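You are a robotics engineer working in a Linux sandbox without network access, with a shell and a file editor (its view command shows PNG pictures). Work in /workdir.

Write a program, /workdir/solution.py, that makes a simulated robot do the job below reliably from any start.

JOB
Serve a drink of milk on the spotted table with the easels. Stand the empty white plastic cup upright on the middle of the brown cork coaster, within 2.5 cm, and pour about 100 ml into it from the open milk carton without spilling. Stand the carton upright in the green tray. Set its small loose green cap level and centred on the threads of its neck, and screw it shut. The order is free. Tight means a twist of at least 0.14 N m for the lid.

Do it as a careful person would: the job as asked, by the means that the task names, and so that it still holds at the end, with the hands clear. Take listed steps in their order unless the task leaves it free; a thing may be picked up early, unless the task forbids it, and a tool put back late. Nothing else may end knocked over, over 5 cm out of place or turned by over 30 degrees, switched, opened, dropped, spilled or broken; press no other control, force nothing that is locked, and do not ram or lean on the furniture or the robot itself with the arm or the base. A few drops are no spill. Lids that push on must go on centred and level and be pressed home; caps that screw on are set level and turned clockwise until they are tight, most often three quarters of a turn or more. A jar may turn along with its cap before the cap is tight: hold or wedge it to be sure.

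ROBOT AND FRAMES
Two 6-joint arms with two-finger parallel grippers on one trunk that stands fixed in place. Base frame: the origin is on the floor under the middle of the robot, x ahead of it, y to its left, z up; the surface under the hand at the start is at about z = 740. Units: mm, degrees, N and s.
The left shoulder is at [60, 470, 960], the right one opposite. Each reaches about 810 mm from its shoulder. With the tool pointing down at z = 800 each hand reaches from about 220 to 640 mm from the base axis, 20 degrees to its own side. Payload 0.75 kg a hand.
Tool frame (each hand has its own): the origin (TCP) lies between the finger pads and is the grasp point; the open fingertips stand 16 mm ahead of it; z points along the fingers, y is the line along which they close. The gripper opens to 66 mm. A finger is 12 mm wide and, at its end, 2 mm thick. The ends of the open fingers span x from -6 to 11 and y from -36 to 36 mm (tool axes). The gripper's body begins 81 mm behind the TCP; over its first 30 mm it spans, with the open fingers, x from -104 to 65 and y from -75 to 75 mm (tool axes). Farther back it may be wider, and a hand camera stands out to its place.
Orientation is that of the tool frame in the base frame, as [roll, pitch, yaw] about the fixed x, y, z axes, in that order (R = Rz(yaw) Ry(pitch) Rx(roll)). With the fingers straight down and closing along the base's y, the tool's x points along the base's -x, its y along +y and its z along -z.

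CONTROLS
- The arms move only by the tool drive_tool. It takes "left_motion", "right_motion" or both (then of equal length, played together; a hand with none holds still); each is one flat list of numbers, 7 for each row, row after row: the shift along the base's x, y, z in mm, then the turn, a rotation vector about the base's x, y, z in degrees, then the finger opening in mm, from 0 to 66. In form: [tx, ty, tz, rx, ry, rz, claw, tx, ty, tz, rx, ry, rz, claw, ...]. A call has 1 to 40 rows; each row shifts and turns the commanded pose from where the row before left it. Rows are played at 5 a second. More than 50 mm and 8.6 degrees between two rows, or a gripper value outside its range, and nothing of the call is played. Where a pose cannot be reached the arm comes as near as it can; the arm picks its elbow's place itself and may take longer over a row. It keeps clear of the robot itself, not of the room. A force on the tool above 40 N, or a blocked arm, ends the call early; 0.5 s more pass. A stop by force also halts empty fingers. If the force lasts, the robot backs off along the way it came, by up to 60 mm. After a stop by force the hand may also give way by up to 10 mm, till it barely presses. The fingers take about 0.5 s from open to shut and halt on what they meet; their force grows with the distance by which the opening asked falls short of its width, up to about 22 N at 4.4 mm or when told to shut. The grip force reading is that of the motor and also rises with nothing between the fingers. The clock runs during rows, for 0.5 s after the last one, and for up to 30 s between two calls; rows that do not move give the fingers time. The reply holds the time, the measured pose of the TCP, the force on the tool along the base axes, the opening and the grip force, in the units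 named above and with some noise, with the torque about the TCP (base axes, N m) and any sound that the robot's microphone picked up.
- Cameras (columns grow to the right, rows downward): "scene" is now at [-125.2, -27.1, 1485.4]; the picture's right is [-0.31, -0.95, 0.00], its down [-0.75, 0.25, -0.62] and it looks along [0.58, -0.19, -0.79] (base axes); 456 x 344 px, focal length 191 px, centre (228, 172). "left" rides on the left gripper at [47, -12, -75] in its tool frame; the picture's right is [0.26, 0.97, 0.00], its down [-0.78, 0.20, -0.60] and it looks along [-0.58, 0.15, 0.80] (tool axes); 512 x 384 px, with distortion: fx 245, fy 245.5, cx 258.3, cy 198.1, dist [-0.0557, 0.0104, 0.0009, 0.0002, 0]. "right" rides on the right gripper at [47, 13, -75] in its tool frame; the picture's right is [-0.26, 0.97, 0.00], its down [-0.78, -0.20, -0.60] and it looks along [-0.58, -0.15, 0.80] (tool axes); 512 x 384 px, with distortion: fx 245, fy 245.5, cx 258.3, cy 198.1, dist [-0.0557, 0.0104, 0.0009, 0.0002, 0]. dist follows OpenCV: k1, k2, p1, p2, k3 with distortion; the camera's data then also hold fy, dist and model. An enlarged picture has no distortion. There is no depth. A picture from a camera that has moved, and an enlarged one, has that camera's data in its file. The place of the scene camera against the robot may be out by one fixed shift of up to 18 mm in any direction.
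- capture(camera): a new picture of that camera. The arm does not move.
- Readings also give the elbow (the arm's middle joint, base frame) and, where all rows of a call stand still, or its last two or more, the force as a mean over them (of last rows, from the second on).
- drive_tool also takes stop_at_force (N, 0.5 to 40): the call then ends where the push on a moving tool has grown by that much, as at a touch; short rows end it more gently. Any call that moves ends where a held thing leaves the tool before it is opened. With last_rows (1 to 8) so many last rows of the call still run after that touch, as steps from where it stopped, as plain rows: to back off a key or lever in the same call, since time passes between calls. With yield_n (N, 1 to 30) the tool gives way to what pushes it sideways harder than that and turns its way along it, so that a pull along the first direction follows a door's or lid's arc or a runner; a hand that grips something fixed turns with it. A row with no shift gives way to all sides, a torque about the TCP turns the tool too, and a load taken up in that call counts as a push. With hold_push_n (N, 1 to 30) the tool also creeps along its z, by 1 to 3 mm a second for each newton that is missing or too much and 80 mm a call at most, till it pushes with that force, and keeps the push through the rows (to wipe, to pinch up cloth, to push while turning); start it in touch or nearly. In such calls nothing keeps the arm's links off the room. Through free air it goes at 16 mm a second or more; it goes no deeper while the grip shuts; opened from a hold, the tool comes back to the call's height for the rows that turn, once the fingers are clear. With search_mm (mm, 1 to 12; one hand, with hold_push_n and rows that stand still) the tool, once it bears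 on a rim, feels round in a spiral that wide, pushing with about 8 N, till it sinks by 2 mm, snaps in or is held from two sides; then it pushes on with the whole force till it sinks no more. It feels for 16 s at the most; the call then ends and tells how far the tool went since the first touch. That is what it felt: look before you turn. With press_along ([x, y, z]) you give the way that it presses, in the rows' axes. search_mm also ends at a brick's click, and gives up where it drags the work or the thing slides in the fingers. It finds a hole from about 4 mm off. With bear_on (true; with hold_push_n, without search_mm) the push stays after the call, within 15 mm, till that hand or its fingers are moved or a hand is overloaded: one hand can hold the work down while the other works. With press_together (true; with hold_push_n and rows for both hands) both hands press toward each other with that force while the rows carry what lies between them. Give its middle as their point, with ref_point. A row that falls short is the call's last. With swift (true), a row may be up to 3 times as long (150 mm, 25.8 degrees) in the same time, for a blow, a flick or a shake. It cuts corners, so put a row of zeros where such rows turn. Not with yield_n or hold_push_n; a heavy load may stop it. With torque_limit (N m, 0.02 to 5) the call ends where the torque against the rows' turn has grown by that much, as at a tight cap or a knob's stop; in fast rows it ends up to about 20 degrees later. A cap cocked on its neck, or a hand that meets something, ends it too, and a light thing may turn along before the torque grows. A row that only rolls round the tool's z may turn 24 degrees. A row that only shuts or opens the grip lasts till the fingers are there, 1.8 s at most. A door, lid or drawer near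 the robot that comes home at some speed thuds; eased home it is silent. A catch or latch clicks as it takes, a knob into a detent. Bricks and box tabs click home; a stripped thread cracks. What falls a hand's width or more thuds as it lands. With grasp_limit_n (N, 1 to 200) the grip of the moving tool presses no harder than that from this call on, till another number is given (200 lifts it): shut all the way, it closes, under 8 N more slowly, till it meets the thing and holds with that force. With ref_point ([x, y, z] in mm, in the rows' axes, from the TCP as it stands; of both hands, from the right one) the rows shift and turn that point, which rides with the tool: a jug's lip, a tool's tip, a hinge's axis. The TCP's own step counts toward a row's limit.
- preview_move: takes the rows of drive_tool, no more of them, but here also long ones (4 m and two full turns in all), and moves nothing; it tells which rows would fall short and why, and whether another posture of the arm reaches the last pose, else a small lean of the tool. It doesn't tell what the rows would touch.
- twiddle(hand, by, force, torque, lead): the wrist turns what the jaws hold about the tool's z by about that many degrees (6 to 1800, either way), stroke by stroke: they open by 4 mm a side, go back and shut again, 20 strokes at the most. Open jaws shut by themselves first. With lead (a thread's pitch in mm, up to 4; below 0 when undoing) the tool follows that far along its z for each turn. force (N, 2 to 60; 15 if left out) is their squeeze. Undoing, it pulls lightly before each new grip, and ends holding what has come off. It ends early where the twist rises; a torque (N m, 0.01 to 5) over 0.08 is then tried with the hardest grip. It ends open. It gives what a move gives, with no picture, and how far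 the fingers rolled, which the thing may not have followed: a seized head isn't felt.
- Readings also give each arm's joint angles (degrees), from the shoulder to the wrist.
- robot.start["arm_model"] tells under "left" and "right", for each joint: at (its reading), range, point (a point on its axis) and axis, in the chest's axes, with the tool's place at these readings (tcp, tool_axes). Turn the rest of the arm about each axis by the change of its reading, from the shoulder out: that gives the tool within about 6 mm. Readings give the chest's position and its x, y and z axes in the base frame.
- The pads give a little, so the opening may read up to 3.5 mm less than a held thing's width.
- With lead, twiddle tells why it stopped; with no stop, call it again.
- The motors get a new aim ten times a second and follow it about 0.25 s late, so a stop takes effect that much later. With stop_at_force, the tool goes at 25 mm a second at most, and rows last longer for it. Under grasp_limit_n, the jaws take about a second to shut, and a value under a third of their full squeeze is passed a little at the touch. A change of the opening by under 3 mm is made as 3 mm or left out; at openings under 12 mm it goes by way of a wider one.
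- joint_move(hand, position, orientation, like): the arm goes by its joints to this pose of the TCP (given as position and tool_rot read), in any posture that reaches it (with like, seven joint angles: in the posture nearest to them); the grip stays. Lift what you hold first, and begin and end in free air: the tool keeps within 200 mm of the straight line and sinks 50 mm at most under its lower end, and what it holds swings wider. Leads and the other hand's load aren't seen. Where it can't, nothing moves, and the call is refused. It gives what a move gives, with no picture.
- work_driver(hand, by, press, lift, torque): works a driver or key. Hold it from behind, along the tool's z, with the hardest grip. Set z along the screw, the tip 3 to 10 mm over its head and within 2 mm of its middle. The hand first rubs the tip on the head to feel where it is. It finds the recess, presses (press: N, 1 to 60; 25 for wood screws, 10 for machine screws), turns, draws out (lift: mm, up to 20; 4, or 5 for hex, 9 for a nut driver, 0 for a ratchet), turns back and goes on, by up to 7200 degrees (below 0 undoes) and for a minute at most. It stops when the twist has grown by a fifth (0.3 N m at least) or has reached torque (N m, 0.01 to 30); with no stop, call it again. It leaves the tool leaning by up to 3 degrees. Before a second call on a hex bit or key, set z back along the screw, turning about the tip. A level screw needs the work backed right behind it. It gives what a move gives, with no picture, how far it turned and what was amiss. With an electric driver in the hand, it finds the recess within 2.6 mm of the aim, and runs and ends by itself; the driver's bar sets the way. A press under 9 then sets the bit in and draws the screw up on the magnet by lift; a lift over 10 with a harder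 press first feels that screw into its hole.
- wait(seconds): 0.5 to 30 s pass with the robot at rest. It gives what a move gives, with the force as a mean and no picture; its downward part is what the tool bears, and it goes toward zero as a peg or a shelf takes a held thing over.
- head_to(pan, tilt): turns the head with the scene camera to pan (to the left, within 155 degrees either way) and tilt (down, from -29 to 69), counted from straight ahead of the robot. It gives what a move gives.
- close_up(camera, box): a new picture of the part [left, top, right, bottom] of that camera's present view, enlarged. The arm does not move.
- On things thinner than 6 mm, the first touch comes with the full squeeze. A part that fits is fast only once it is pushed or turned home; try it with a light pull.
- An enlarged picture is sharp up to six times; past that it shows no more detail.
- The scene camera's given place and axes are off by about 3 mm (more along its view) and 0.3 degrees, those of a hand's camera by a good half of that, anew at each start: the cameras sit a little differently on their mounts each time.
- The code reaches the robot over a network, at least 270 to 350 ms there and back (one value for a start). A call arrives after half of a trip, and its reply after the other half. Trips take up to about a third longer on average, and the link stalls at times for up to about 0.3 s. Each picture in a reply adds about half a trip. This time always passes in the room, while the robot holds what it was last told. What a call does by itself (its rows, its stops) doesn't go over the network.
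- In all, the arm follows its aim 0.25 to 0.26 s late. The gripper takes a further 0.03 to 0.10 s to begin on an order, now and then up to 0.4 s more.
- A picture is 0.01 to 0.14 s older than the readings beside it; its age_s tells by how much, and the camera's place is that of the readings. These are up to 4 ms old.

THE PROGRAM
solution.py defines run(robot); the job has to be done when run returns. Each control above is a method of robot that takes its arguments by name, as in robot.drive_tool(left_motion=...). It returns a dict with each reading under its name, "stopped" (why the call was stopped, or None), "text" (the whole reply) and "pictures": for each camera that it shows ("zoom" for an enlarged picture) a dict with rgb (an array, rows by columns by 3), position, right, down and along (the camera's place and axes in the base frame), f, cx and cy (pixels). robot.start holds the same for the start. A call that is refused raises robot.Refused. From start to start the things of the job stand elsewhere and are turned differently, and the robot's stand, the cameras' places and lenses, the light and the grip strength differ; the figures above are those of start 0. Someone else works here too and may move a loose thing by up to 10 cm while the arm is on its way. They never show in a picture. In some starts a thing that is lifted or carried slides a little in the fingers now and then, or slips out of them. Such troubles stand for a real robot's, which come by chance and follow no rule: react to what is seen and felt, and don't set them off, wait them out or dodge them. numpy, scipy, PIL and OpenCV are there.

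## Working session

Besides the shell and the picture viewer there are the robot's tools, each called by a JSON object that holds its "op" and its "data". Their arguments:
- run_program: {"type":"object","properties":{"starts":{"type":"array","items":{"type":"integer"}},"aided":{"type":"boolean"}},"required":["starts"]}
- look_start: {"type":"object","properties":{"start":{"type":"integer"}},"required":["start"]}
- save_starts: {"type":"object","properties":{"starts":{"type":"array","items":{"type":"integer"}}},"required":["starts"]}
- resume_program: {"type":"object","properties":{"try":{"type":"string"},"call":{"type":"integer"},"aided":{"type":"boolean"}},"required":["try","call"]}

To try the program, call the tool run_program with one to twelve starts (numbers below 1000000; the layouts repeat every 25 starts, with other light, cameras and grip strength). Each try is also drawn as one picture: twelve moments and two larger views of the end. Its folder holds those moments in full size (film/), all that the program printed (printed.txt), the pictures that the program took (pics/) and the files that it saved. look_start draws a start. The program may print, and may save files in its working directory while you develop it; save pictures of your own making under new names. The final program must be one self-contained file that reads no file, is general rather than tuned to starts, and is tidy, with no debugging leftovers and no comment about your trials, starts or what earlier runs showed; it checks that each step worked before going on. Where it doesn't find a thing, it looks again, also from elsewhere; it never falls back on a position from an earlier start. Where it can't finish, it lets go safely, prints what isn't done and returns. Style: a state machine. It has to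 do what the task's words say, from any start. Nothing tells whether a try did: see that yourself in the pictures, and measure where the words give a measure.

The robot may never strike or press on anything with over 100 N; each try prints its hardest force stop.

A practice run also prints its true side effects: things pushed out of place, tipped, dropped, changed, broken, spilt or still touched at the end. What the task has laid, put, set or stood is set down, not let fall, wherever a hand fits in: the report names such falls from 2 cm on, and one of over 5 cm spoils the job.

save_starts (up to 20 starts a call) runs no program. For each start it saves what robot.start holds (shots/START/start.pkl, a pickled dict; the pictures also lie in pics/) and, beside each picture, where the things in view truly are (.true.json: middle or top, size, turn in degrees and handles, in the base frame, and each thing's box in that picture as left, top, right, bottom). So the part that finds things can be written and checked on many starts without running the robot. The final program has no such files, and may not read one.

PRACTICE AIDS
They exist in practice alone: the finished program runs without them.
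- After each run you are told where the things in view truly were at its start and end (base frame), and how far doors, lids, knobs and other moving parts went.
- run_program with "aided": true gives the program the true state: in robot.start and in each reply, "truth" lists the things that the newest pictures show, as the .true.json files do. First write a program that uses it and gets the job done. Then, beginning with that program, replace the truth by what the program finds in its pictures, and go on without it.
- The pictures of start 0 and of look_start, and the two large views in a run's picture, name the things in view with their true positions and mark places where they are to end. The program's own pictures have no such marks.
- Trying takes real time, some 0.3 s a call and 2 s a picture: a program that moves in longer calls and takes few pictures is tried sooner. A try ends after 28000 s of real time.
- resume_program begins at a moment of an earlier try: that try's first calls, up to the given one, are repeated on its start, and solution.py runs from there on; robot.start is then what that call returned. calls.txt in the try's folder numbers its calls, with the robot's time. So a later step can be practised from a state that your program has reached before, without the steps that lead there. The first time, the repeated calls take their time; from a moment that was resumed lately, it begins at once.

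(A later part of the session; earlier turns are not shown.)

{"op": "run_program", "data": {"starts": [0], "aided": true}}

```text
start 0: the program ran to its end; ended at 237 s after 140 calls; force stops 0; side effects: long life carton is still touched; picture: runs/015_start0/film.png
truly, at the start (base frame, mm): plastic cup middle [535.0, -242.0, 782.0], turned 17.0 degrees; cork coaster back middle [247.0, -226.0, 742.0], turned 144.0 degrees; long life milk carton middle [414.0, -154.0, 842.0], turned 52.0 degrees; finished tray top [340.0, 40.0, 744.0], turned -90.0 degrees; finished work tray middle [340.0, 40.0, 752.0], turned -90.0 degrees; lid middle [300.0, 170.0, 745.0], turned -180.0 degrees; near table easel board middle [573.0, 178.0, 909.0], turned to 56.2 degrees (shut 20.0, open 80.0); flower painting middle [539.0, 228.0, 885.0], turned -90.0 degrees; coloured pencil middle [278.0, -349.0, 744.0], turned -160.0 degrees; pencil sketch middle [405.0, -225.0, 740.0], its own corners [[396.0, -43.0, 740.0], [231.0, -173.0, 740.0], [414.0, -407.0, 741.0], [579.0, -277.0, 740.0]], 100% lying open; blank canvas middle [554.0, -582.0, 952.0], turned -90.0 degrees; far table easel board middle [543.0, -572.0, 909.0], turned to 56.2 degrees (shut 20.0, open 80.0)
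truly, at the end (base frame, mm): plastic cup middle [249.0, -229.0, 786.0], turned 28.0 degrees; cork coaster back middle [247.0, -227.0, 742.0], turned 143.0 degrees; long life milk carton middle [333.0, -231.0, 888.0], turned 90.0 degrees; finished tray top [340.0, 40.0, 744.0], turned -90.0 degrees; pencil sketch middle [405.0, -225.0, 740.0], its own corners [[396.0, -43.0, 740.0], [231.0, -173.0, 740.0], [414.0, -407.0, 741.0], [579.0, -277.0, 740.0]], 100% lying open; coloured pencil middle [278.0, -349.0, 744.0], turned -160.0 degrees; finished work tray middle [340.0, 40.0, 752.0], turned -90.0 degrees; far table easel board middle [543.0, -572.0, 909.0], turned to 56.2 degrees (shut 20.0, open 80.0); flower painting middle [539.0, 228.0, 885.0], turned -90.0 degrees; lid middle [300.0, 170.0, 745.0], turned -180.0 degrees; far table easel stay middle [561.0, -572.0, 800.0], turned to 0.2 degrees (shut -45.0, open 60.0); blank canvas middle [553.0, -582.0, 952.0], turned -90.0 degrees; near table easel board middle [573.0, 178.0, 909.0], turned to 56.2 degrees (shut 20.0, open 80.0)
truly, parts that move: near table easel board turns from 20 (shut) to 80 (open) degrees: 56.2 at the start, 56.2 to 56.2 on the way, 56.2 at the end; far table easel board turns from 20 (shut) to 80 (open) degrees: 56.2 at the start, 56.2 to 56.2 on the way, 56.2 at the end; far table easel stay turns from -45 (shut) to 60 (open) degrees: 0.2 at the start, 0.2 to 0.2 on the way, 0.2 at the end
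116.3, -54.9, -56.3,  23.8]))
(47, 22, 23, 6, 90, 15, False, 105, 1, array([ 45.3,  35.2, 116.3, -54.9, -56.3,  23.8]))
(47, 22, 23, 6, 90, 15, False, 120, 1, array([ 45.3,  35.2, 116.3, -54.9, -56.3,  23.8]))
(45, 12, 19, 6, 90, 17, True, 90, 1, array([ 45.6,  34.2, 116.1, 123.7,  53.8,  25.5]))
(45, 12, 23, 6, 90, 17, True, 120, 1, array([ 45.6,  34.2, 116.1, 123.7,  53.8,  25.5]))
chosen (59, 16, 19, 6, 90, 5, False, 90, 1, array([ 44.7,  40.8, 115.7, -49.5, -69. ,  17.7]))
route 2
61 go [0.7 0.2 1.4] 1 [-0.7 -0.   0.5 -0.1 -0.1  0. ] F [  7.    8.2 -11.6] open 65.9 slack [ 0.2 -0.   0.3  0.7 -0.2 -0.3]
   sight False [-0.2  0.5  0.8  0.   0.  -0. ]
box [ 0.7 -2.3  2.2] 0.3272637027079882 0.601010101010101
67 go [-0.3 -0.7 -0.6] 4 [-0.3 -0.   0.1  0.1  0.4 -0.1] F [-7.9 -8.7  6.9] open 65.9 slack [-0.1 -0.1  0.3 -0.1 -0.3  0.2]
72 go [ 0.3  1.1 -0.9] 4 [ 0.3 -0.   0.3  0.2 -0.2 -0.2] F [-6.7 -5.3  6.2] open 65.9 slack [ 0.1  0.4  0.2  0.5 -0.4 -0.2]
   sight False [ 0.4  1.1  1.1  0.1  0.  -0.1]
74 go [-0.7  0.9  3.4] 0 [-0.7  0.9  3.4  0.  -0.6  0.3] F [ -8.1 -11.    8.1] open 65.9 slack [ 0.1 -0.1  0.2  0.2 -0.1 -0.4]
   carton {'centre': [322.0, 52.0, 845.0], 'yaw': 90.0, 'tilt': 0, 'foot_top_z': [744.0, 947.0]}
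grip 60.3 21.9
   carton {'centre': [322.0, 52.0, 845.0], 'yaw': 90.0, 'tilt': 0, 'foot_top_z': [744.0, 947.0]}
79 go [ 3.9  0.4 11.6] 1 [-1.3  0.5 -2.4 -0.1  0.2  0.3] F [  3.3   5.7 -17.2] open 60.5 slack [-0.1 -0.7  0.   0.5 -0.6  0.1]
   carton {'centre': [324.0, 51.0, 896.0], 'yaw': 89.0, 'tilt': 1, 'foot_top_z': [794.0, 998.0]}
   sight False [-0.   1.3  1.3  0.1 -0.  -0. ]
82 go [-0.6 -0.2 -2.2] 0 [-0.6 -0.2 -2.2 -0.1  0.1  0.2] F [  8.6   3.1 -16.7] open 60.5 slack [-0.1 -0.3 -0.   0.3 -0.6 -0.1]
   carton {'centre': [336.0, -231.0, 888.0], 'yaw': 89.0, 'tilt': 1, 'foot_top_z': [786.0, 990.0]}
checkpoint 83 upright
87 go [-0.5  0.3 -3.1] 2 [ 0.8  0.1  0.6  0.3 -0.4 -0.2] F [ -1.2   0.5 -17.3] open 60.5 slack [-0.  -0.4 -0.2  0.3 -0.6 -0.3]
checkpoint 87 tilted
90 159.9 91 91.4 91
92 161.6 92 92.2 92
94 163.2 93 92.9 93
96 164.9 94 94.2 94
102 173.8 95 94.6 95
108 182.6 96 96.8 97
114 191.5 97 97.0 97
120 200.2 98 97.9 98
126 209.0 100 99.9 100
132 217.7 102 102.1 102
137 go [-0.6 -1.1  0.8] 0 [-0.6 -1.1  0.8  0.5 -0.8 -0.1] F [-6.5 -2.5  3. ] open 60.5 slack [-0.1 -0.3 -0.1  0.1 -0.9 -0.3]
139 go [ 2.7 -0.4 -1.4] 0 [ 2.7 -0.4 -1.4 -0.5 -0.5 -0.5] F [ 4.8  0.7 -2.7] open 60.5 slack [-0.2 -0.3 -0.3  0.4 -0.4 -0.6]
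checkpoint 140 poured
```

```bash
cd /workdir && ls -la . src exp tools && wc -l src/* exp/* && cat src/10_geometry.py src/20_cameras.py
```

```text
.:
total 96
drwxr-xr-x 10 agent agent  4096 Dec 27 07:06 .
drwxr-xr-x 22 root  root   4096 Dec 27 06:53 ..
drwxr-xr-x  2 agent agent  4096 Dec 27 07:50 exp
drwxr-xr-x  2 agent agent  4096 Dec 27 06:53 pics
drwxr-xr-x 16 agent agent  4096 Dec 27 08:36 runs
drwxr-xr-x 27 agent agent  4096 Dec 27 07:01 shots
-rw-r--r--  1 agent agent 53358 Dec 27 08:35 solution.py
drwxr-xr-x  2 agent agent  4096 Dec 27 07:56 src
drwxr-xr-x  3 agent agent  4096 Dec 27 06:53 start0
drwxr-xr-x  2 agent agent  4096 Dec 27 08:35 tools
drwxr-xr-x  2 agent agent  4096 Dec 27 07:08 view

exp:
total 60
drwxr-xr-x  2 agent agent 4096 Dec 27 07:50 .
drwxr-xr-x 10 agent agent 4096 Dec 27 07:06 ..
-rw-r--r--  1 agent agent 4617 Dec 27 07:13 base.py
-rw-r--r--  1 agent agent 1636 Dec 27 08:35 dev.py
-rw-r--r--  1 agent agent 1342 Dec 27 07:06 e1.py
-rw-r--r--  1 agent agent 1456 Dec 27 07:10 e2.py
-rw-r--r--  1 agent agent 2959 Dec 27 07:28 e3.py
-rw-r--r--  1 agent agent 1136 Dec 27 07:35 e4.py
-rw-r--r--  1 agent agent 1198 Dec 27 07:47 e5.py
-rw-r--r--  1 agent agent 2133 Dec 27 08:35 e6.py
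-rw-r--r--  1 agent agent 4664 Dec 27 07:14 vis.py
-rw-r--r--  1 agent agent 6235 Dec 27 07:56 x.py

src:
total 60
drwxr-xr-x  2 agent agent  4096 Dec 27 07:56 .
drwxr-xr-x 10 agent agent  4096 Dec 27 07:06 ..
-rw-r--r--  1 agent agent  3484 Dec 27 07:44 10_geometry.py
-rw-r--r--  1 agent agent  9456 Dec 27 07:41 20_cameras.py
-rw-r--r--  1 agent agent 10673 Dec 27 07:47 25_things.py
-rw-r--r--  1 agent agent 14164 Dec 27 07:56 30_arm.py
-rw-r--r--  1 agent agent  5577 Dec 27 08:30 40_room.py

tools:
total 6940
drwxr-xr-x  2 agent agent    4096 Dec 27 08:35 .
drwxr-xr-x 10 agent agent    4096 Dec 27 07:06 ..
-rwxr-xr-x  1 agent agent     243 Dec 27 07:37 b.sh
-rw-r--r--  1 agent agent   30156 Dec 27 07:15 cal.pkl
-rw-r--r--  1 agent agent    1015 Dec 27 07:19 col.py
-rw-r--r--  1 agent agent    1259 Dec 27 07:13 fr.py
-rw-r--r--  1 agent agent    1190 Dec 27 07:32 hull.py
-rw-r--r--  1 agent agent    1335 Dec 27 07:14 lat.py
-rw-r--r--  1 agent agent    1224 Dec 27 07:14 lat2.py
-rw-r--r--  1 agent agent    1244 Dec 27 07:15 lat3.py
-rw-r--r--  1 agent agent    1172 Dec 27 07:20 lat4.py
-rw-r--r--  1 agent agent    1328 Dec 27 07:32 lib.py
-rw-r--r--  1 agent agent     651 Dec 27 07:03 mont.py
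-rwxr-xr-x  1 agent agent     246 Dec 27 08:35 r.sh
-rw-r--r--  1 agent agent    1254 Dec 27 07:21 t1.py
-rw-r--r--  1 agent agent     541 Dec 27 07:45 t10.py
-rw-r--r--  1 agent agent    1488 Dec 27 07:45 t11.py
-rw-r--r--  1 agent agent     702 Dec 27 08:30 t12.py
-rw-r--r--  1 agent agent     632 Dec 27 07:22 t2.py
-rw-r--r--  1 agent agent     228 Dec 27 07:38 t3.py
-rw-r--r--  1 agent agent     984 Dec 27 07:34 t4.py
-rw-r--r--  1 agent agent    1308 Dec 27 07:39 t5.py
-rw-r--r--  1 agent agent     993 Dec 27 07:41 t6.py
-rw-r--r--  1 agent agent    1527 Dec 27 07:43 t7.py
-rw-r--r--  1 agent agent    1787 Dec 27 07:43 t8.py
-rw-r--r--  1 agent agent     948 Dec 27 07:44 t9.py
-rw-r--r--  1 agent agent     653 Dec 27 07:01 truth.py
-rw-r--r--  1 agent agent    1182 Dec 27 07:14 u.py
-rw-r--r--  1 agent agent 6962159 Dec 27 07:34 v8.pkl
  120 src/10_geometry.py
  189 src/20_cameras.py
  200 src/25_things.py
  282 src/30_arm.py
  105 src/40_room.py
   89 exp/base.py
   35 exp/dev.py
   27 exp/e1.py
   27 exp/e2.py
   45 exp/e3.py
   18 exp/e4.py
   18 exp/e5.py
   30 exp/e6.py
   85 exp/vis.py
   87 exp/x.py
 1357 total
"""Serves a drink of milk: cup onto the coaster, 100 ml poured, carton into the tray, cap screwed on.

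Units are mm, degrees and s. All places are kept in one table frame, which is tied to the
spots of the tablecloth: every picture that shows spots gives its camera's true pose, and
so corrects the arms' readings.
"""
import copy

import cv2
import numpy as np
from scipy import ndimage
from scipy.optimize import least_squares
from scipy.spatial.transform import Rotation

TABLE = 740.0
UP = np.array([0.0, 0.0, 1.0])


class Trouble(Exception):
    """A step did not work; it may be tried again."""


# ---------------------------------------------------------------- geometry

def turn(vector):
    return Rotation.from_rotvec(np.radians(vector)).as_matrix()


def turn_of(matrix):
    return np.degrees(Rotation.from_matrix(matrix).as_rotvec())


def about_z(angle):
    c, s = np.cos(np.radians(angle)), np.sin(np.radians(angle))
    return np.array([[c, -s, 0.0], [s, c, 0.0], [0.0, 0.0, 1.0]])


def about_y(angle):
    c, s = np.cos(np.radians(angle)), np.sin(np.radians(angle))
    return np.array([[c, 0.0, s], [0.0, 1.0, 0.0], [-s, 0.0, c]])


def wrap(angle, period=360.0):
    return (angle + period / 2) % period - period / 2


def length(vector):
    return np.linalg.norm(vector, axis=-1)


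def unit(vector):
    return vector / length(vector)[..., None]


def heading_of(vector):
    return np.degrees(np.arctan2(vector[1], vector[0]))


def circle(radius, z=0.0, count=48):
    angles = np.arange(count) * 2 * np.pi / count
    return np.c_[radius * np.cos(angles), radius * np.sin(angles), np.full(count, z)]


def rectangle(half_x, half_y, z=0.0):
    return np.array([[half_x, half_y, z], [-half_x, half_y, z], [-half_x, -half_y, z], [half_x, -half_y, z]])


class Pose:
    """A place and an orientation; `a @ b` chains poses, `a.apply(x)` maps points."""

    def __init__(self, p=(0.0, 0.0, 0.0), R=np.eye(3)):
        self.p, self.R = np.array(p, float), np.array(R, float)

    def __matmul__(self, other):
        return Pose(self.apply(other.p), self.R @ other.R)

    def apply(self, points):
        return np.asarray(points, float) @ self.R.T + self.p

    def local(self, points):
        return (np.asarray(points, float) - self.p) @ self.R

    def inverse(self):
        return Pose(-self.p @ self.R, self.R.T)

    def shifted(self, shift):
        return Pose(self.p + shift, self.R)

    def ahead(self, distance):
        return self.shifted(distance * self.R[:, 2])

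    def turned(self, vector, centre=None):
        centre = self.p if centre is None else centre
        R = turn(vector)
        return Pose(centre + R @ (self.p - centre), R @ self.R)

    def towards(self, other, part):
        return Pose(self.p + part * (other.p - self.p), turn(part * turn_of(other.R @ self.R.T)) @ self.R)

    def gap(self, other):
        """Shift and turn that lead to the other pose."""
        return np.r_[other.p - self.p, turn_of(other.R @ self.R.T)]

    @property
    def yaw(self):
        return heading_of(self.R[:, 0])

    @property
    def tilt(self):
        return np.degrees(np.arccos(np.clip(self.R[2, 2], -1, 1)))


def standing(x, y, z, yaw=0.0):
    return Pose((x, y, z), about_z(yaw))


def aimed(point, heading, pitch, flipped=False):
    """Tool pose pointing along `heading`, `pitch` below the level; flipped has the camera on top."""
    return Pose(point, about_z(heading) @ about_y(90 + pitch) @ about_z(180 * flipped))


# ---------------------------------------------------------------- cameras and the cloth

class View:
    """A picture with its camera model."""

    def __init__(self, picture):
        self.rgb = np.ascontiguousarray(picture["rgb"], np.uint8)
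        u, _, v = np.linalg.svd(np.array([picture["right"], picture["down"], picture["along"]], float).T)
        self.pose = Pose(picture["position"], u @ v)
        self.focal = np.array([picture["f"], picture.get("fy", picture["f"])], float)
        self.centre = np.array([picture["cx"], picture["cy"]], float) - 0.5
        self.dist = np.array(picture["dist"], float) if "dist" in picture else None
        self.size = np.array(self.rgb.shape[1::-1])

    def placed(self, pose):
        view = copy.copy(self)
        view.pose = pose
        return view

    def project(self, points):
        d = self.pose.local(points)
        depth = np.maximum(d[..., 2], 1e-3)
        x, y = d[..., 0] / depth, d[..., 1] / depth
        if self.dist is not None:
            k1, k2, p1, p2, k3 = self.dist
            r2 = np.minimum(x * x + y * y, 3.0)
            gain = 1 + r2 * (k1 + r2 * (k2 + r2 * k3))
            skew_x, skew_y = np.clip(x, -2, 2), np.clip(y, -2, 2)
            x, y = (x * gain + 2 * p1 * skew_x * skew_y + p2 * (r2 + 2 * skew_x ** 2),
                    y * gain + 2 * p2 * skew_x * skew_y + p1 * (r2 + 2 * skew_y ** 2))
        return np.clip(np.stack([x, y], -1) * self.focal + self.centre, -2e4, 2e4)

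    def rays(self, pixels):
        flat = (np.asarray(pixels, float) - self.centre) / self.focal
        if self.dist is not None:
            flat = cv2.undistortPoints(flat.reshape(-1, 1, 2), np.eye(3), self.dist).reshape(flat.shape)
        return unit(np.concatenate([flat, np.ones(flat.shape[:-1] + (1,))], -1) @ self.pose.R.T)

    def on_level(self, pixels, z):
        rays = self.rays(pixels)
        return self.pose.p + rays * ((z - self.pose.p[2]) / rays[..., 2])[..., None]

    def shows(self, pixels, margin=1):
        return np.all((pixels >= margin) & (pixels <= self.size - 1 - margin), -1)

    def box(self, point, radius):
        """The part of the picture, in its own shape, that holds a ball round the point."""
        depth = max(self.pose.local(point)[2], radius)
        half = self.size / 2 * np.clip(2 * radius * self.focal[0] / depth / self.size[1], 1 / 6, 1)
        middle = np.clip(self.project(point), half, self.size - half)
        return [int(round(x)) for x in (*(middle - half), *(middle + half))]

    def sample(self, pixels):
        grid = np.asarray(pixels, np.float32)
        return cv2.remap(self.rgb.astype(np.float32), grid[..., 0], grid[..., 1], cv2.INTER_LINEAR,
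                         borderMode=cv2.BORDER_REPLICATE)

    def from_above(self, low, high, z, step):
        """The level z as a map: colours, the points they belong to, and where the picture covers it."""
        x, y = np.meshgrid(np.arange(low[0], high[0], step), np.arange(low[1], high[1], step), indexing="ij")
        points = np.stack([x, y, np.full(x.shape, float(z))], -1)
        pixels = self.project(points)
        return self.sample(pixels), points, self.shows(pixels)


def disc(radius):
    return cv2.getStructuringElement(cv2.MORPH_ELLIPSE, (2 * radius + 1, 2 * radius + 1))


class Cloth:
    """The tablecloth's lattice of spots. The spots' differing shades tell one from the other."""

    CELL = 43.7 * np.array([[0.0, 1.0], [0.6, 0.5]])
    INDEX = np.linalg.inv(CELL)

    def __init__(self):
        self.origin = None
        self.known = []

    @staticmethod
    def spots(view):
        """Rays to the spots in a picture."""
        step = 1.25
        colour, points, covered = view.from_above((100, -800), (900, 800), TABLE, step)
        colour = cv2.GaussianBlur(colour, (0, 0), 0.8)
        red = colour[..., 0]
        dark = 1 - red / np.maximum(cv2.morphologyEx(red, cv2.MORPH_CLOSE, disc(7)), 1)
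        _, _, stats, centres = cv2.connectedComponentsWithStats(((dark > 0.15) & covered).astype(np.uint8))
        rows, cols = np.mgrid[-9:10, -9:10]
        radius = np.hypot(rows, cols)
        ring, core = (radius > 6.5) & (radius < 9), radius < 6.5
        found = []
        for stat, centre in zip(stats[1:], centres[1:]):
            col, row = np.round(centre).astype(int)
            patch = np.s_[row - 9:row + 10, col - 9:col + 10]
            if not 12 < stat[4] < 130 or max(stat[2:4]) > 17 or min(row, col) < 9:
                continue
            if covered[patch].shape != ring.shape or not covered[patch][ring].all():
                continue
            around = colour[patch][ring]
            r, g, b = around.mean(0)
            if around[:, 0].min() < 0.72 * r or r < 55 or b < 0.6 * r or g > 1.1 * r:
                continue
            depth = dark[patch] * core
            weight = np.maximum(depth - 0.4 * depth.max(), 0)
            found.append(points[row, col] + step * np.array([(weight * rows).sum(), (weight * cols).sum(), 0]) / weight.sum())
        return unit(np.reshape(found, (-1, 3)) - view.pose.p)

    @classmethod
    def nearest(cls, points):
        """Indices of the lattice nodes nearest to points."""
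        corners = np.floor(points @ cls.INDEX)[:, None] + np.array([[0, 0], [0, 1], [1, 0], [1, 1]])
        best = np.argmin(length(corners @ cls.CELL - points[:, None]), 1)
        return corners[np.arange(len(points)), best]

    @classmethod
    def fit(cls, rays, height, doubt):
        """Turn, place (up to a lattice step) and height of a camera, and how well they are known."""
        def ground(x):
            d = rays @ turn(x[3:]).T
            return x[:2] - d[:, :2] / d[:, 2:] * x[2]

        angles = np.linspace(-doubt, doubt, 2 * int(max(doubt, 2.5) + 0.5) + 1)
        turns = np.stack(np.meshgrid(angles, angles, angles), -1).reshape(-1, 3)
        d = np.einsum("nij,kj->nki", turn(turns), rays)
        phase = -d[..., :2] / d[..., 2:] @ (2 * np.pi * np.c_[cls.INDEX, cls.INDEX.sum(1)])
        guesses = []
        for h in height + height * np.linspace(-0.036, 0.036, 7):
            waves = np.exp(1j * (phase * h).astype(np.float32)).sum(1)
            strength = np.abs(waves).sum(1)
            for i in np.argsort(-strength)[:2]:
                guesses.append((strength[i], np.r_[-np.angle(waves[i, :2]) / (2 * np.pi) @ cls.CELL, h, turns[i]]))
        best = None
        for _, x in sorted(guesses, key=lambda guess: -guess[0])[:4]:
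            for scale in (3.0, 1.5, 0.7, 0.4):
                nodes = cls.nearest(ground(x))
                result = least_squares(lambda x: (ground(x) - nodes @ cls.CELL).ravel(), x,
                                       loss="cauchy", f_scale=scale, max_nfev=15)
                x = result.x
            miss = length(result.fun.reshape(-1, 2))
            score = np.exp(-miss ** 2 / 2).sum()
            if best is None or score > best[0]:
                spread = 0.2 * np.linalg.inv(result.jac.T @ result.jac + 1e-6 * np.eye(6))
                best = score, x, spread, np.sum(miss < 1.2)
        return best[1:]

    def shades(self, view):
        """Brightness of each spot against the cloth round it; nan where it is hidden."""
        nodes = self.origin + np.mgrid[-35:20, 0:36].reshape(2, -1).T @ self.CELL
        pixels = view.project(np.c_[nodes, np.full(len(nodes), TABLE)][:, None] + np.r_[[[0, 0, 0]], circle(10, 0, 8)])
        red = view.sample(pixels)[..., 0]
        around = red[:, 1:].mean(1)
        plain = view.shows(pixels).all(1) & (red[:, 1:].min(1) > 0.8 * around) & (around > 70)
        return np.where(plain, red[:, 0] / np.maximum(around, 1), np.nan)

    def likeness(self, views, camera):
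        total = 0.0
        for seen in (self.shades(view.placed(camera)) for view in views):
            for known in self.known:
                both = np.isfinite(seen + known)
                if both.sum() > 10:
                    total += np.corrcoef(seen[both], known[both])[0, 1] * both.sum() / 10
        return total

    def locate(self, views, doubt, reach):
        """True pose and covariance of the camera that took the views, or None if the spots don't tell.

        The views' own pose may be out by `doubt` degrees and by `reach` mm. The first camera fixes the frame.
        """
        guess = views[0].pose
        rays = np.concatenate([self.spots(view) for view in views])
        if len(rays) < 10:
            return None
        x, spread, agreeing = self.fit(rays, guess.p[2] - TABLE, doubt)
        if agreeing < max(10, 0.35 * len(rays)) or length(x[3:]) > 2 * doubt + 1:
            return None
        R = turn(x[3:]) @ guess.R
        if self.origin is None:
            self.origin = guess.p[:2] - x[:2]
            self.known = [self.shades(view.placed(Pose((*guess.p[:2], TABLE + x[2]), R))) for view in views]
        steps = self.nearest((guess.p[:2] - self.origin - x[:2])[None]) + np.mgrid[-2:3, -2:3].reshape(2, -1).T
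        cameras = [Pose((*place, TABLE + x[2]), R) for place in self.origin + x[:2] + steps @ self.CELL
                   if length(place - guess.p[:2]) < reach]
        if len(cameras) > 1:
            scores = [self.likeness(views, camera) - (2 * length((camera.p - guess.p)[:2]) / reach) ** 2 / 2 for camera in cameras]
            second, best = np.argsort(scores)[-2:]
            cameras = [cameras[best]] if scores[best] - scores[second] > 1.5 else []
        return (cameras[0], spread) if cameras else None
```

```bash
cd /workdir && cat src/25_things.py
```

```text
# ---------------------------------------------------------------- finding things

def logs(rgb):
    return np.log(rgb + 8.0)


def green(rgb):
    light = logs(rgb)
    return np.clip((light[..., 1] - np.maximum(light[..., 0], light[..., 2])) / 0.3, 0, 1)


def pale(rgb):
    return 1 - green(rgb)


def brown(rgb):
    light = logs(rgb)
    return np.clip((light[..., 0] - light[..., 2] - 0.38) / 0.3, 0, 1) * (rgb[..., 0] > rgb[..., 1])


def black(rgb):
    return -rgb.max(-1) / 150


def silhouette(corners, view, pose):
    """Points along the outline of a convex body, in its own frame, and the outward normals across the sight lines."""
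    hull = cv2.convexHull(view.project(pose.apply(corners)).astype(np.float32), returnPoints=False)[:, 0]
    points, tangents = [], []
    for start, end in zip(corners[hull], corners[np.roll(hull, -1)]):
        count = int(length(end - start) / 2.5) + 1
        points.append(start + (np.arange(count) + 0.5)[:, None] / count * (end - start))
        tangents.append(np.tile(end - start, (count, 1)))
    points = np.concatenate(points)
    return points, unit(np.cross(np.concatenate(tangents) @ pose.R.T, pose.apply(points) - view.pose.p))


def trace(view, points, normals, shade, reach):
    """How far out the edge lies across each outline point, how strong it is, and whether that place is in view.

    The edge is where `shade` falls; with no shade, it is any change of colour.
    """
    pixel = np.mean(length(points - view.pose.p)) / view.focal[0]
    reach = max(reach, 1.5 * pixel)
    step = max(pixel / 2, reach / 20)
    offsets = step * np.arange(-int(reach / step) - 4, int(reach / step) + 5)
    pixels = view.project(points[:, None] + offsets[:, None] * normals[:, None])
    colour = cv2.GaussianBlur(view.sample(pixels), (5, 3), 1.0, sigmaY=0.7)
    if shade is None:
        fall = 4 * length(logs(colour[:, :-4]) - logs(colour[:, 4:]))
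    else:
        fall = shade(colour[:, :-4]) - shade(colour[:, 4:])
    offsets, rows = offsets[2:-2], np.arange(len(points))
    peak = 1 + np.argmax((fall * np.exp(-0.5 * (offsets / reach) ** 2))[:, 1:-1], 1)
    before, at, after = (fall[rows, peak + i] for i in (-1, 0, 1))
    finer = np.clip(0.5 * (after - before) / np.maximum(2 * at - before - after, 1e-6), -1, 1)
    return offsets[peak] + step * finer, at, view.shows(pixels).all(1) & ((colour.max(2).min(1) > 38) | (shade is black))


def hidden(view, points, hiders):
    """Which points lie behind any of the convex bodies that are given by their corners."""
    pixels = view.project(points)
    behind = np.zeros(pixels.shape[:-1], bool)
    for corners in hiders:
        hull = cv2.convexHull(view.project(corners).astype(np.float32))[:, 0]
        edges = np.roll(hull, -1, 0) - hull
        inward = np.c_[-edges[:, 1], edges[:, 0]]
        behind |= np.all(pixels @ inward.T > np.sum(hull * inward, 1), -1)
    return behind


def plan_view(views, z, hiders=(), step=2.0):
    """The work area at one level, seen from above: colours, their points, and where anything is known."""
    maps = [view.from_above((160, -520), (760, 520), z, step) for view in views]
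    colour, points, known = np.zeros_like(maps[0][0]), maps[0][1], np.zeros_like(maps[0][2])
    for view, (part, _, covered) in zip(views, maps):
        covered = covered & ~hidden(view, points, hiders) & ((part.max(-1) > 75) | (green(part) > 0.5) | ~known)
        colour[covered] = part[covered]
        known |= covered
    return colour, points, known & ((colour.max(-1) > 75) | (green(colour) > 0.5))


class Shape:
    """A thing's convex parts, each with the shade that tells it from what lies round it."""

    def __init__(self, *parts):
        self.parts = parts

    def fit(self, pose, views, doubt=(5, 5, 0, 0, 0, 5), reaches=(6, 4, 2.5, 1.5, 1.5), hiders=()):
        """The pose at which the outlines lie on the pictures' edges, and the share of them that does."""
        start, share = pose, 0.0
        stiffness = np.diag(1 / np.maximum(np.array(doubt, float), 1e-3) ** 2)
        for reach in reaches:
            rows, misses, grains, total = [], [], [], 0
            for view in views:
                for corners, shade in self.parts:
                    points, normals = silhouette(corners, view, pose)
                    points = pose.apply(points)
                    miss, strength, shown = trace(view, points, normals, shade, reach)
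                    good = shown & (strength > 0.15) & ~hidden(view, points, hiders)
                    rows.append(np.c_[normals, np.radians(np.cross(points - pose.p, normals))][good])
                    misses.append(miss[good])
                    grains.append(np.maximum(length(points[good] - view.pose.p) / view.focal[0], 1.0))
                    total += len(points)
            rows, misses, grains = map(np.concatenate, (rows, misses, grains))
            change = np.zeros(6)
            for _ in range(6):
                weights = 1 / (1 + ((misses - rows @ change) / (0.35 * reach * grains)) ** 2) ** 2
                change = np.linalg.solve(rows.T * weights @ rows + stiffness,
                                         rows.T * weights @ misses + stiffness @ pose.gap(start))
            pose = pose.shifted(change[:3]).turned(change[3:])
            share = np.sum(np.abs(misses - rows @ change) < 0.8 * grains) / total
        return pose, share


class Kind(Shape):
    """A thing that stands on the table: its outlines, its box, and its look from above at one level."""

    def __init__(self, name, parts, size, level, round_=False, hole=0.0):
        super().__init__(*parts)
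        self.name, self.level, self.round, self.hole = name, level, round_, hole
        self.half = np.array(size, float) / 2

    def corners(self, pose, margin=0.0):
        half_x, half_y, half_z = self.half + margin
        return pose.apply(np.r_[rectangle(half_x, half_y), rectangle(half_x, half_y, 2 * half_z - margin)])

    def scores(self, colour, known, yaw):
        """How well the plan view, at each place, has the thing's colour inside its outline and not outside."""
        reach = int(length(self.half[:2]) / 2) + 8
        x, y = np.moveaxis(2.0 * np.moveaxis(np.mgrid[-reach:reach + 1, -reach:reach + 1], 0, -1) @ about_z(yaw)[:2, :2], -1, 0)
        radius = np.hypot(x, y)
        out = radius - self.half[0] if self.round else np.maximum(abs(x) - self.half[0], abs(y) - self.half[1])
        shade = self.parts[0][1]
        if shade is None:
            return rim_scores(colour, known, abs(out) < 1.5, np.arctan2(y, x))
        zones = [((out < -1) & (radius >= 1.4 * self.hole), 1.0), ((out > 3) & (out < 13), -1.0), (radius < self.hole, -0.6)]
        zones = [(zone, weight) for zone, weight in zones if zone.any()]
        kernel = sum(weight * zone / zone.sum() for zone, weight in zones) / sum(abs(weight) for _, weight in zones)
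        return cv2.filter2D((2 * shade(colour) - 1) * known, -1, kernel, borderType=cv2.BORDER_CONSTANT)

    def search(self, views, hiders=(), base=TABLE):
        """The best fitting pose anywhere in the views and the share of its outline that is seen, or None."""
        colour, points, known = plan_view(views, base + self.level, hiders)
        yaws = [0] if self.round else np.arange(0, 180, 7.5)
        scores = np.array([self.scores(colour, known, yaw) for yaw in yaws])
        best, found = scores.max(0), []
        for _ in range(3):
            row, col = np.unravel_index(np.argmax(best), best.shape)
            if best[row, col] < 0.3:
                break
            guess = standing(*points[row, col, :2], base, yaws[np.argmax(scores[:, row, col])])
            showing = [view for view in views if view.shows(view.project(points[row, col]), -30)]
            pose, share = self.fit(guess, showing, hiders=hiders)
            found.append((best[row, col] + share, pose, share))
            best[max(row - 15, 0):row + 16, max(col - 15, 0):col + 16] = 0
        return max(found, key=lambda option: option[0])[1:] if found else None


def rim_scores(colour, known, ring, angles):
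    """How well the plan view's edges, at each place, run along a ring."""
    light = cv2.GaussianBlur(logs(colour), (0, 0), 0.7)
    slope = cv2.Sobel(light, -1, 0, 1) + 1j * cv2.Sobel(light, -1, 1, 0)
    edge = (slope ** 2).sum(-1) / ((abs(slope) ** 2).sum(-1) + 0.02) * cv2.erode(known.astype(np.uint8), disc(2))
    return sum(cv2.filter2D(part, -1, ring * wave(2 * angles) / ring.sum(), borderType=cv2.BORDER_CONSTANT)
               for part, wave in ((edge.real.astype(np.float32), np.cos), (edge.imag.astype(np.float32), np.sin)))


NECK_TOP, NECK_RADIUS, CARTON_TOP = 203.5, 10.7, 192.0
CUP_HEIGHT, CUP_RADIUS, CUP_FOOT = 83.0, 35.0, 22.8
CAP_HEIGHT, TRAY_FLOOR, COASTER_HEIGHT = 11.0, 4.0, 4.0

NECK = np.r_[circle(16.2, CARTON_TOP + 0.8), circle(NECK_RADIUS, NECK_TOP)]
CARTON = Kind("carton", [(rectangle(44.7, 29.2, CARTON_TOP), green), (NECK, pale)], (90, 61, CARTON_TOP), CARTON_TOP, hole=13.0)
CUP = Kind("cup", [(circle(CUP_RADIUS, CUP_HEIGHT), None), (np.r_[circle(CUP_RADIUS, CUP_HEIGHT), circle(CUP_FOOT)], None)],
           (70, 70, CUP_HEIGHT), CUP_HEIGHT, round_=True)
COASTER = Kind("coaster", [(np.r_[rectangle(44.7, 44.7), rectangle(44.7, 44.7, COASTER_HEIGHT)], brown)], (90, 90, 4), 3.0)
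TRAY = Kind("tray", [(np.r_[rectangle(100, 80), rectangle(100, 80, 25)], green)], (204, 160, 25), 13.0)
CAP = Kind("cap", [(np.r_[circle(13.7, 0.7), circle(13.4, 8.5), circle(12.3, CAP_HEIGHT - 0.5)], green)], (28, 28, CAP_HEIGHT), 6.0, round_=True)
FINGERS = Shape(*[(np.array([[-1.7, 33.1, 16], [8.7, 33.1, 16], [11.5, 46.5, -4], [-8.5, 34.9, -4]]) * (1, side, 1), black)
                  for side in (1, -1)])


def find_easels(views, hiders=()):
    """The front and the two ends of each easel's ledge, as (x, least y, most y)."""
    colour, points, known = plan_view(views, TABLE + 35, hiders)
    wood = ((brown(colour) > 0.4) & known).astype(np.uint8)
    wood = cv2.morphologyEx(wood, cv2.MORPH_CLOSE, np.ones((1, 5), np.uint8))
    bars = cv2.morphologyEx(wood, cv2.MORPH_OPEN, np.ones((3, 70), np.uint8))
    count, labels = cv2.connectedComponents(bars)
    ledges = []
    for label in range(1, count):
        front = np.argmax((labels == label).any(1))
        band = (labels[front:front + 12] == label).any(0)
        runs, _ = ndimage.label(band | ~known[front:front + 12].any(0))
        ends = points[front, np.isin(runs, runs[band]), 1][[0, -1]]
        ledges.append((points[front, 0, 0], *ends))
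    return [(x, low, high) for x, low, high in ledges
            if not any(other[0] < x and other[1] < (low + high) / 2 < other[2] for other in ledges)]
```

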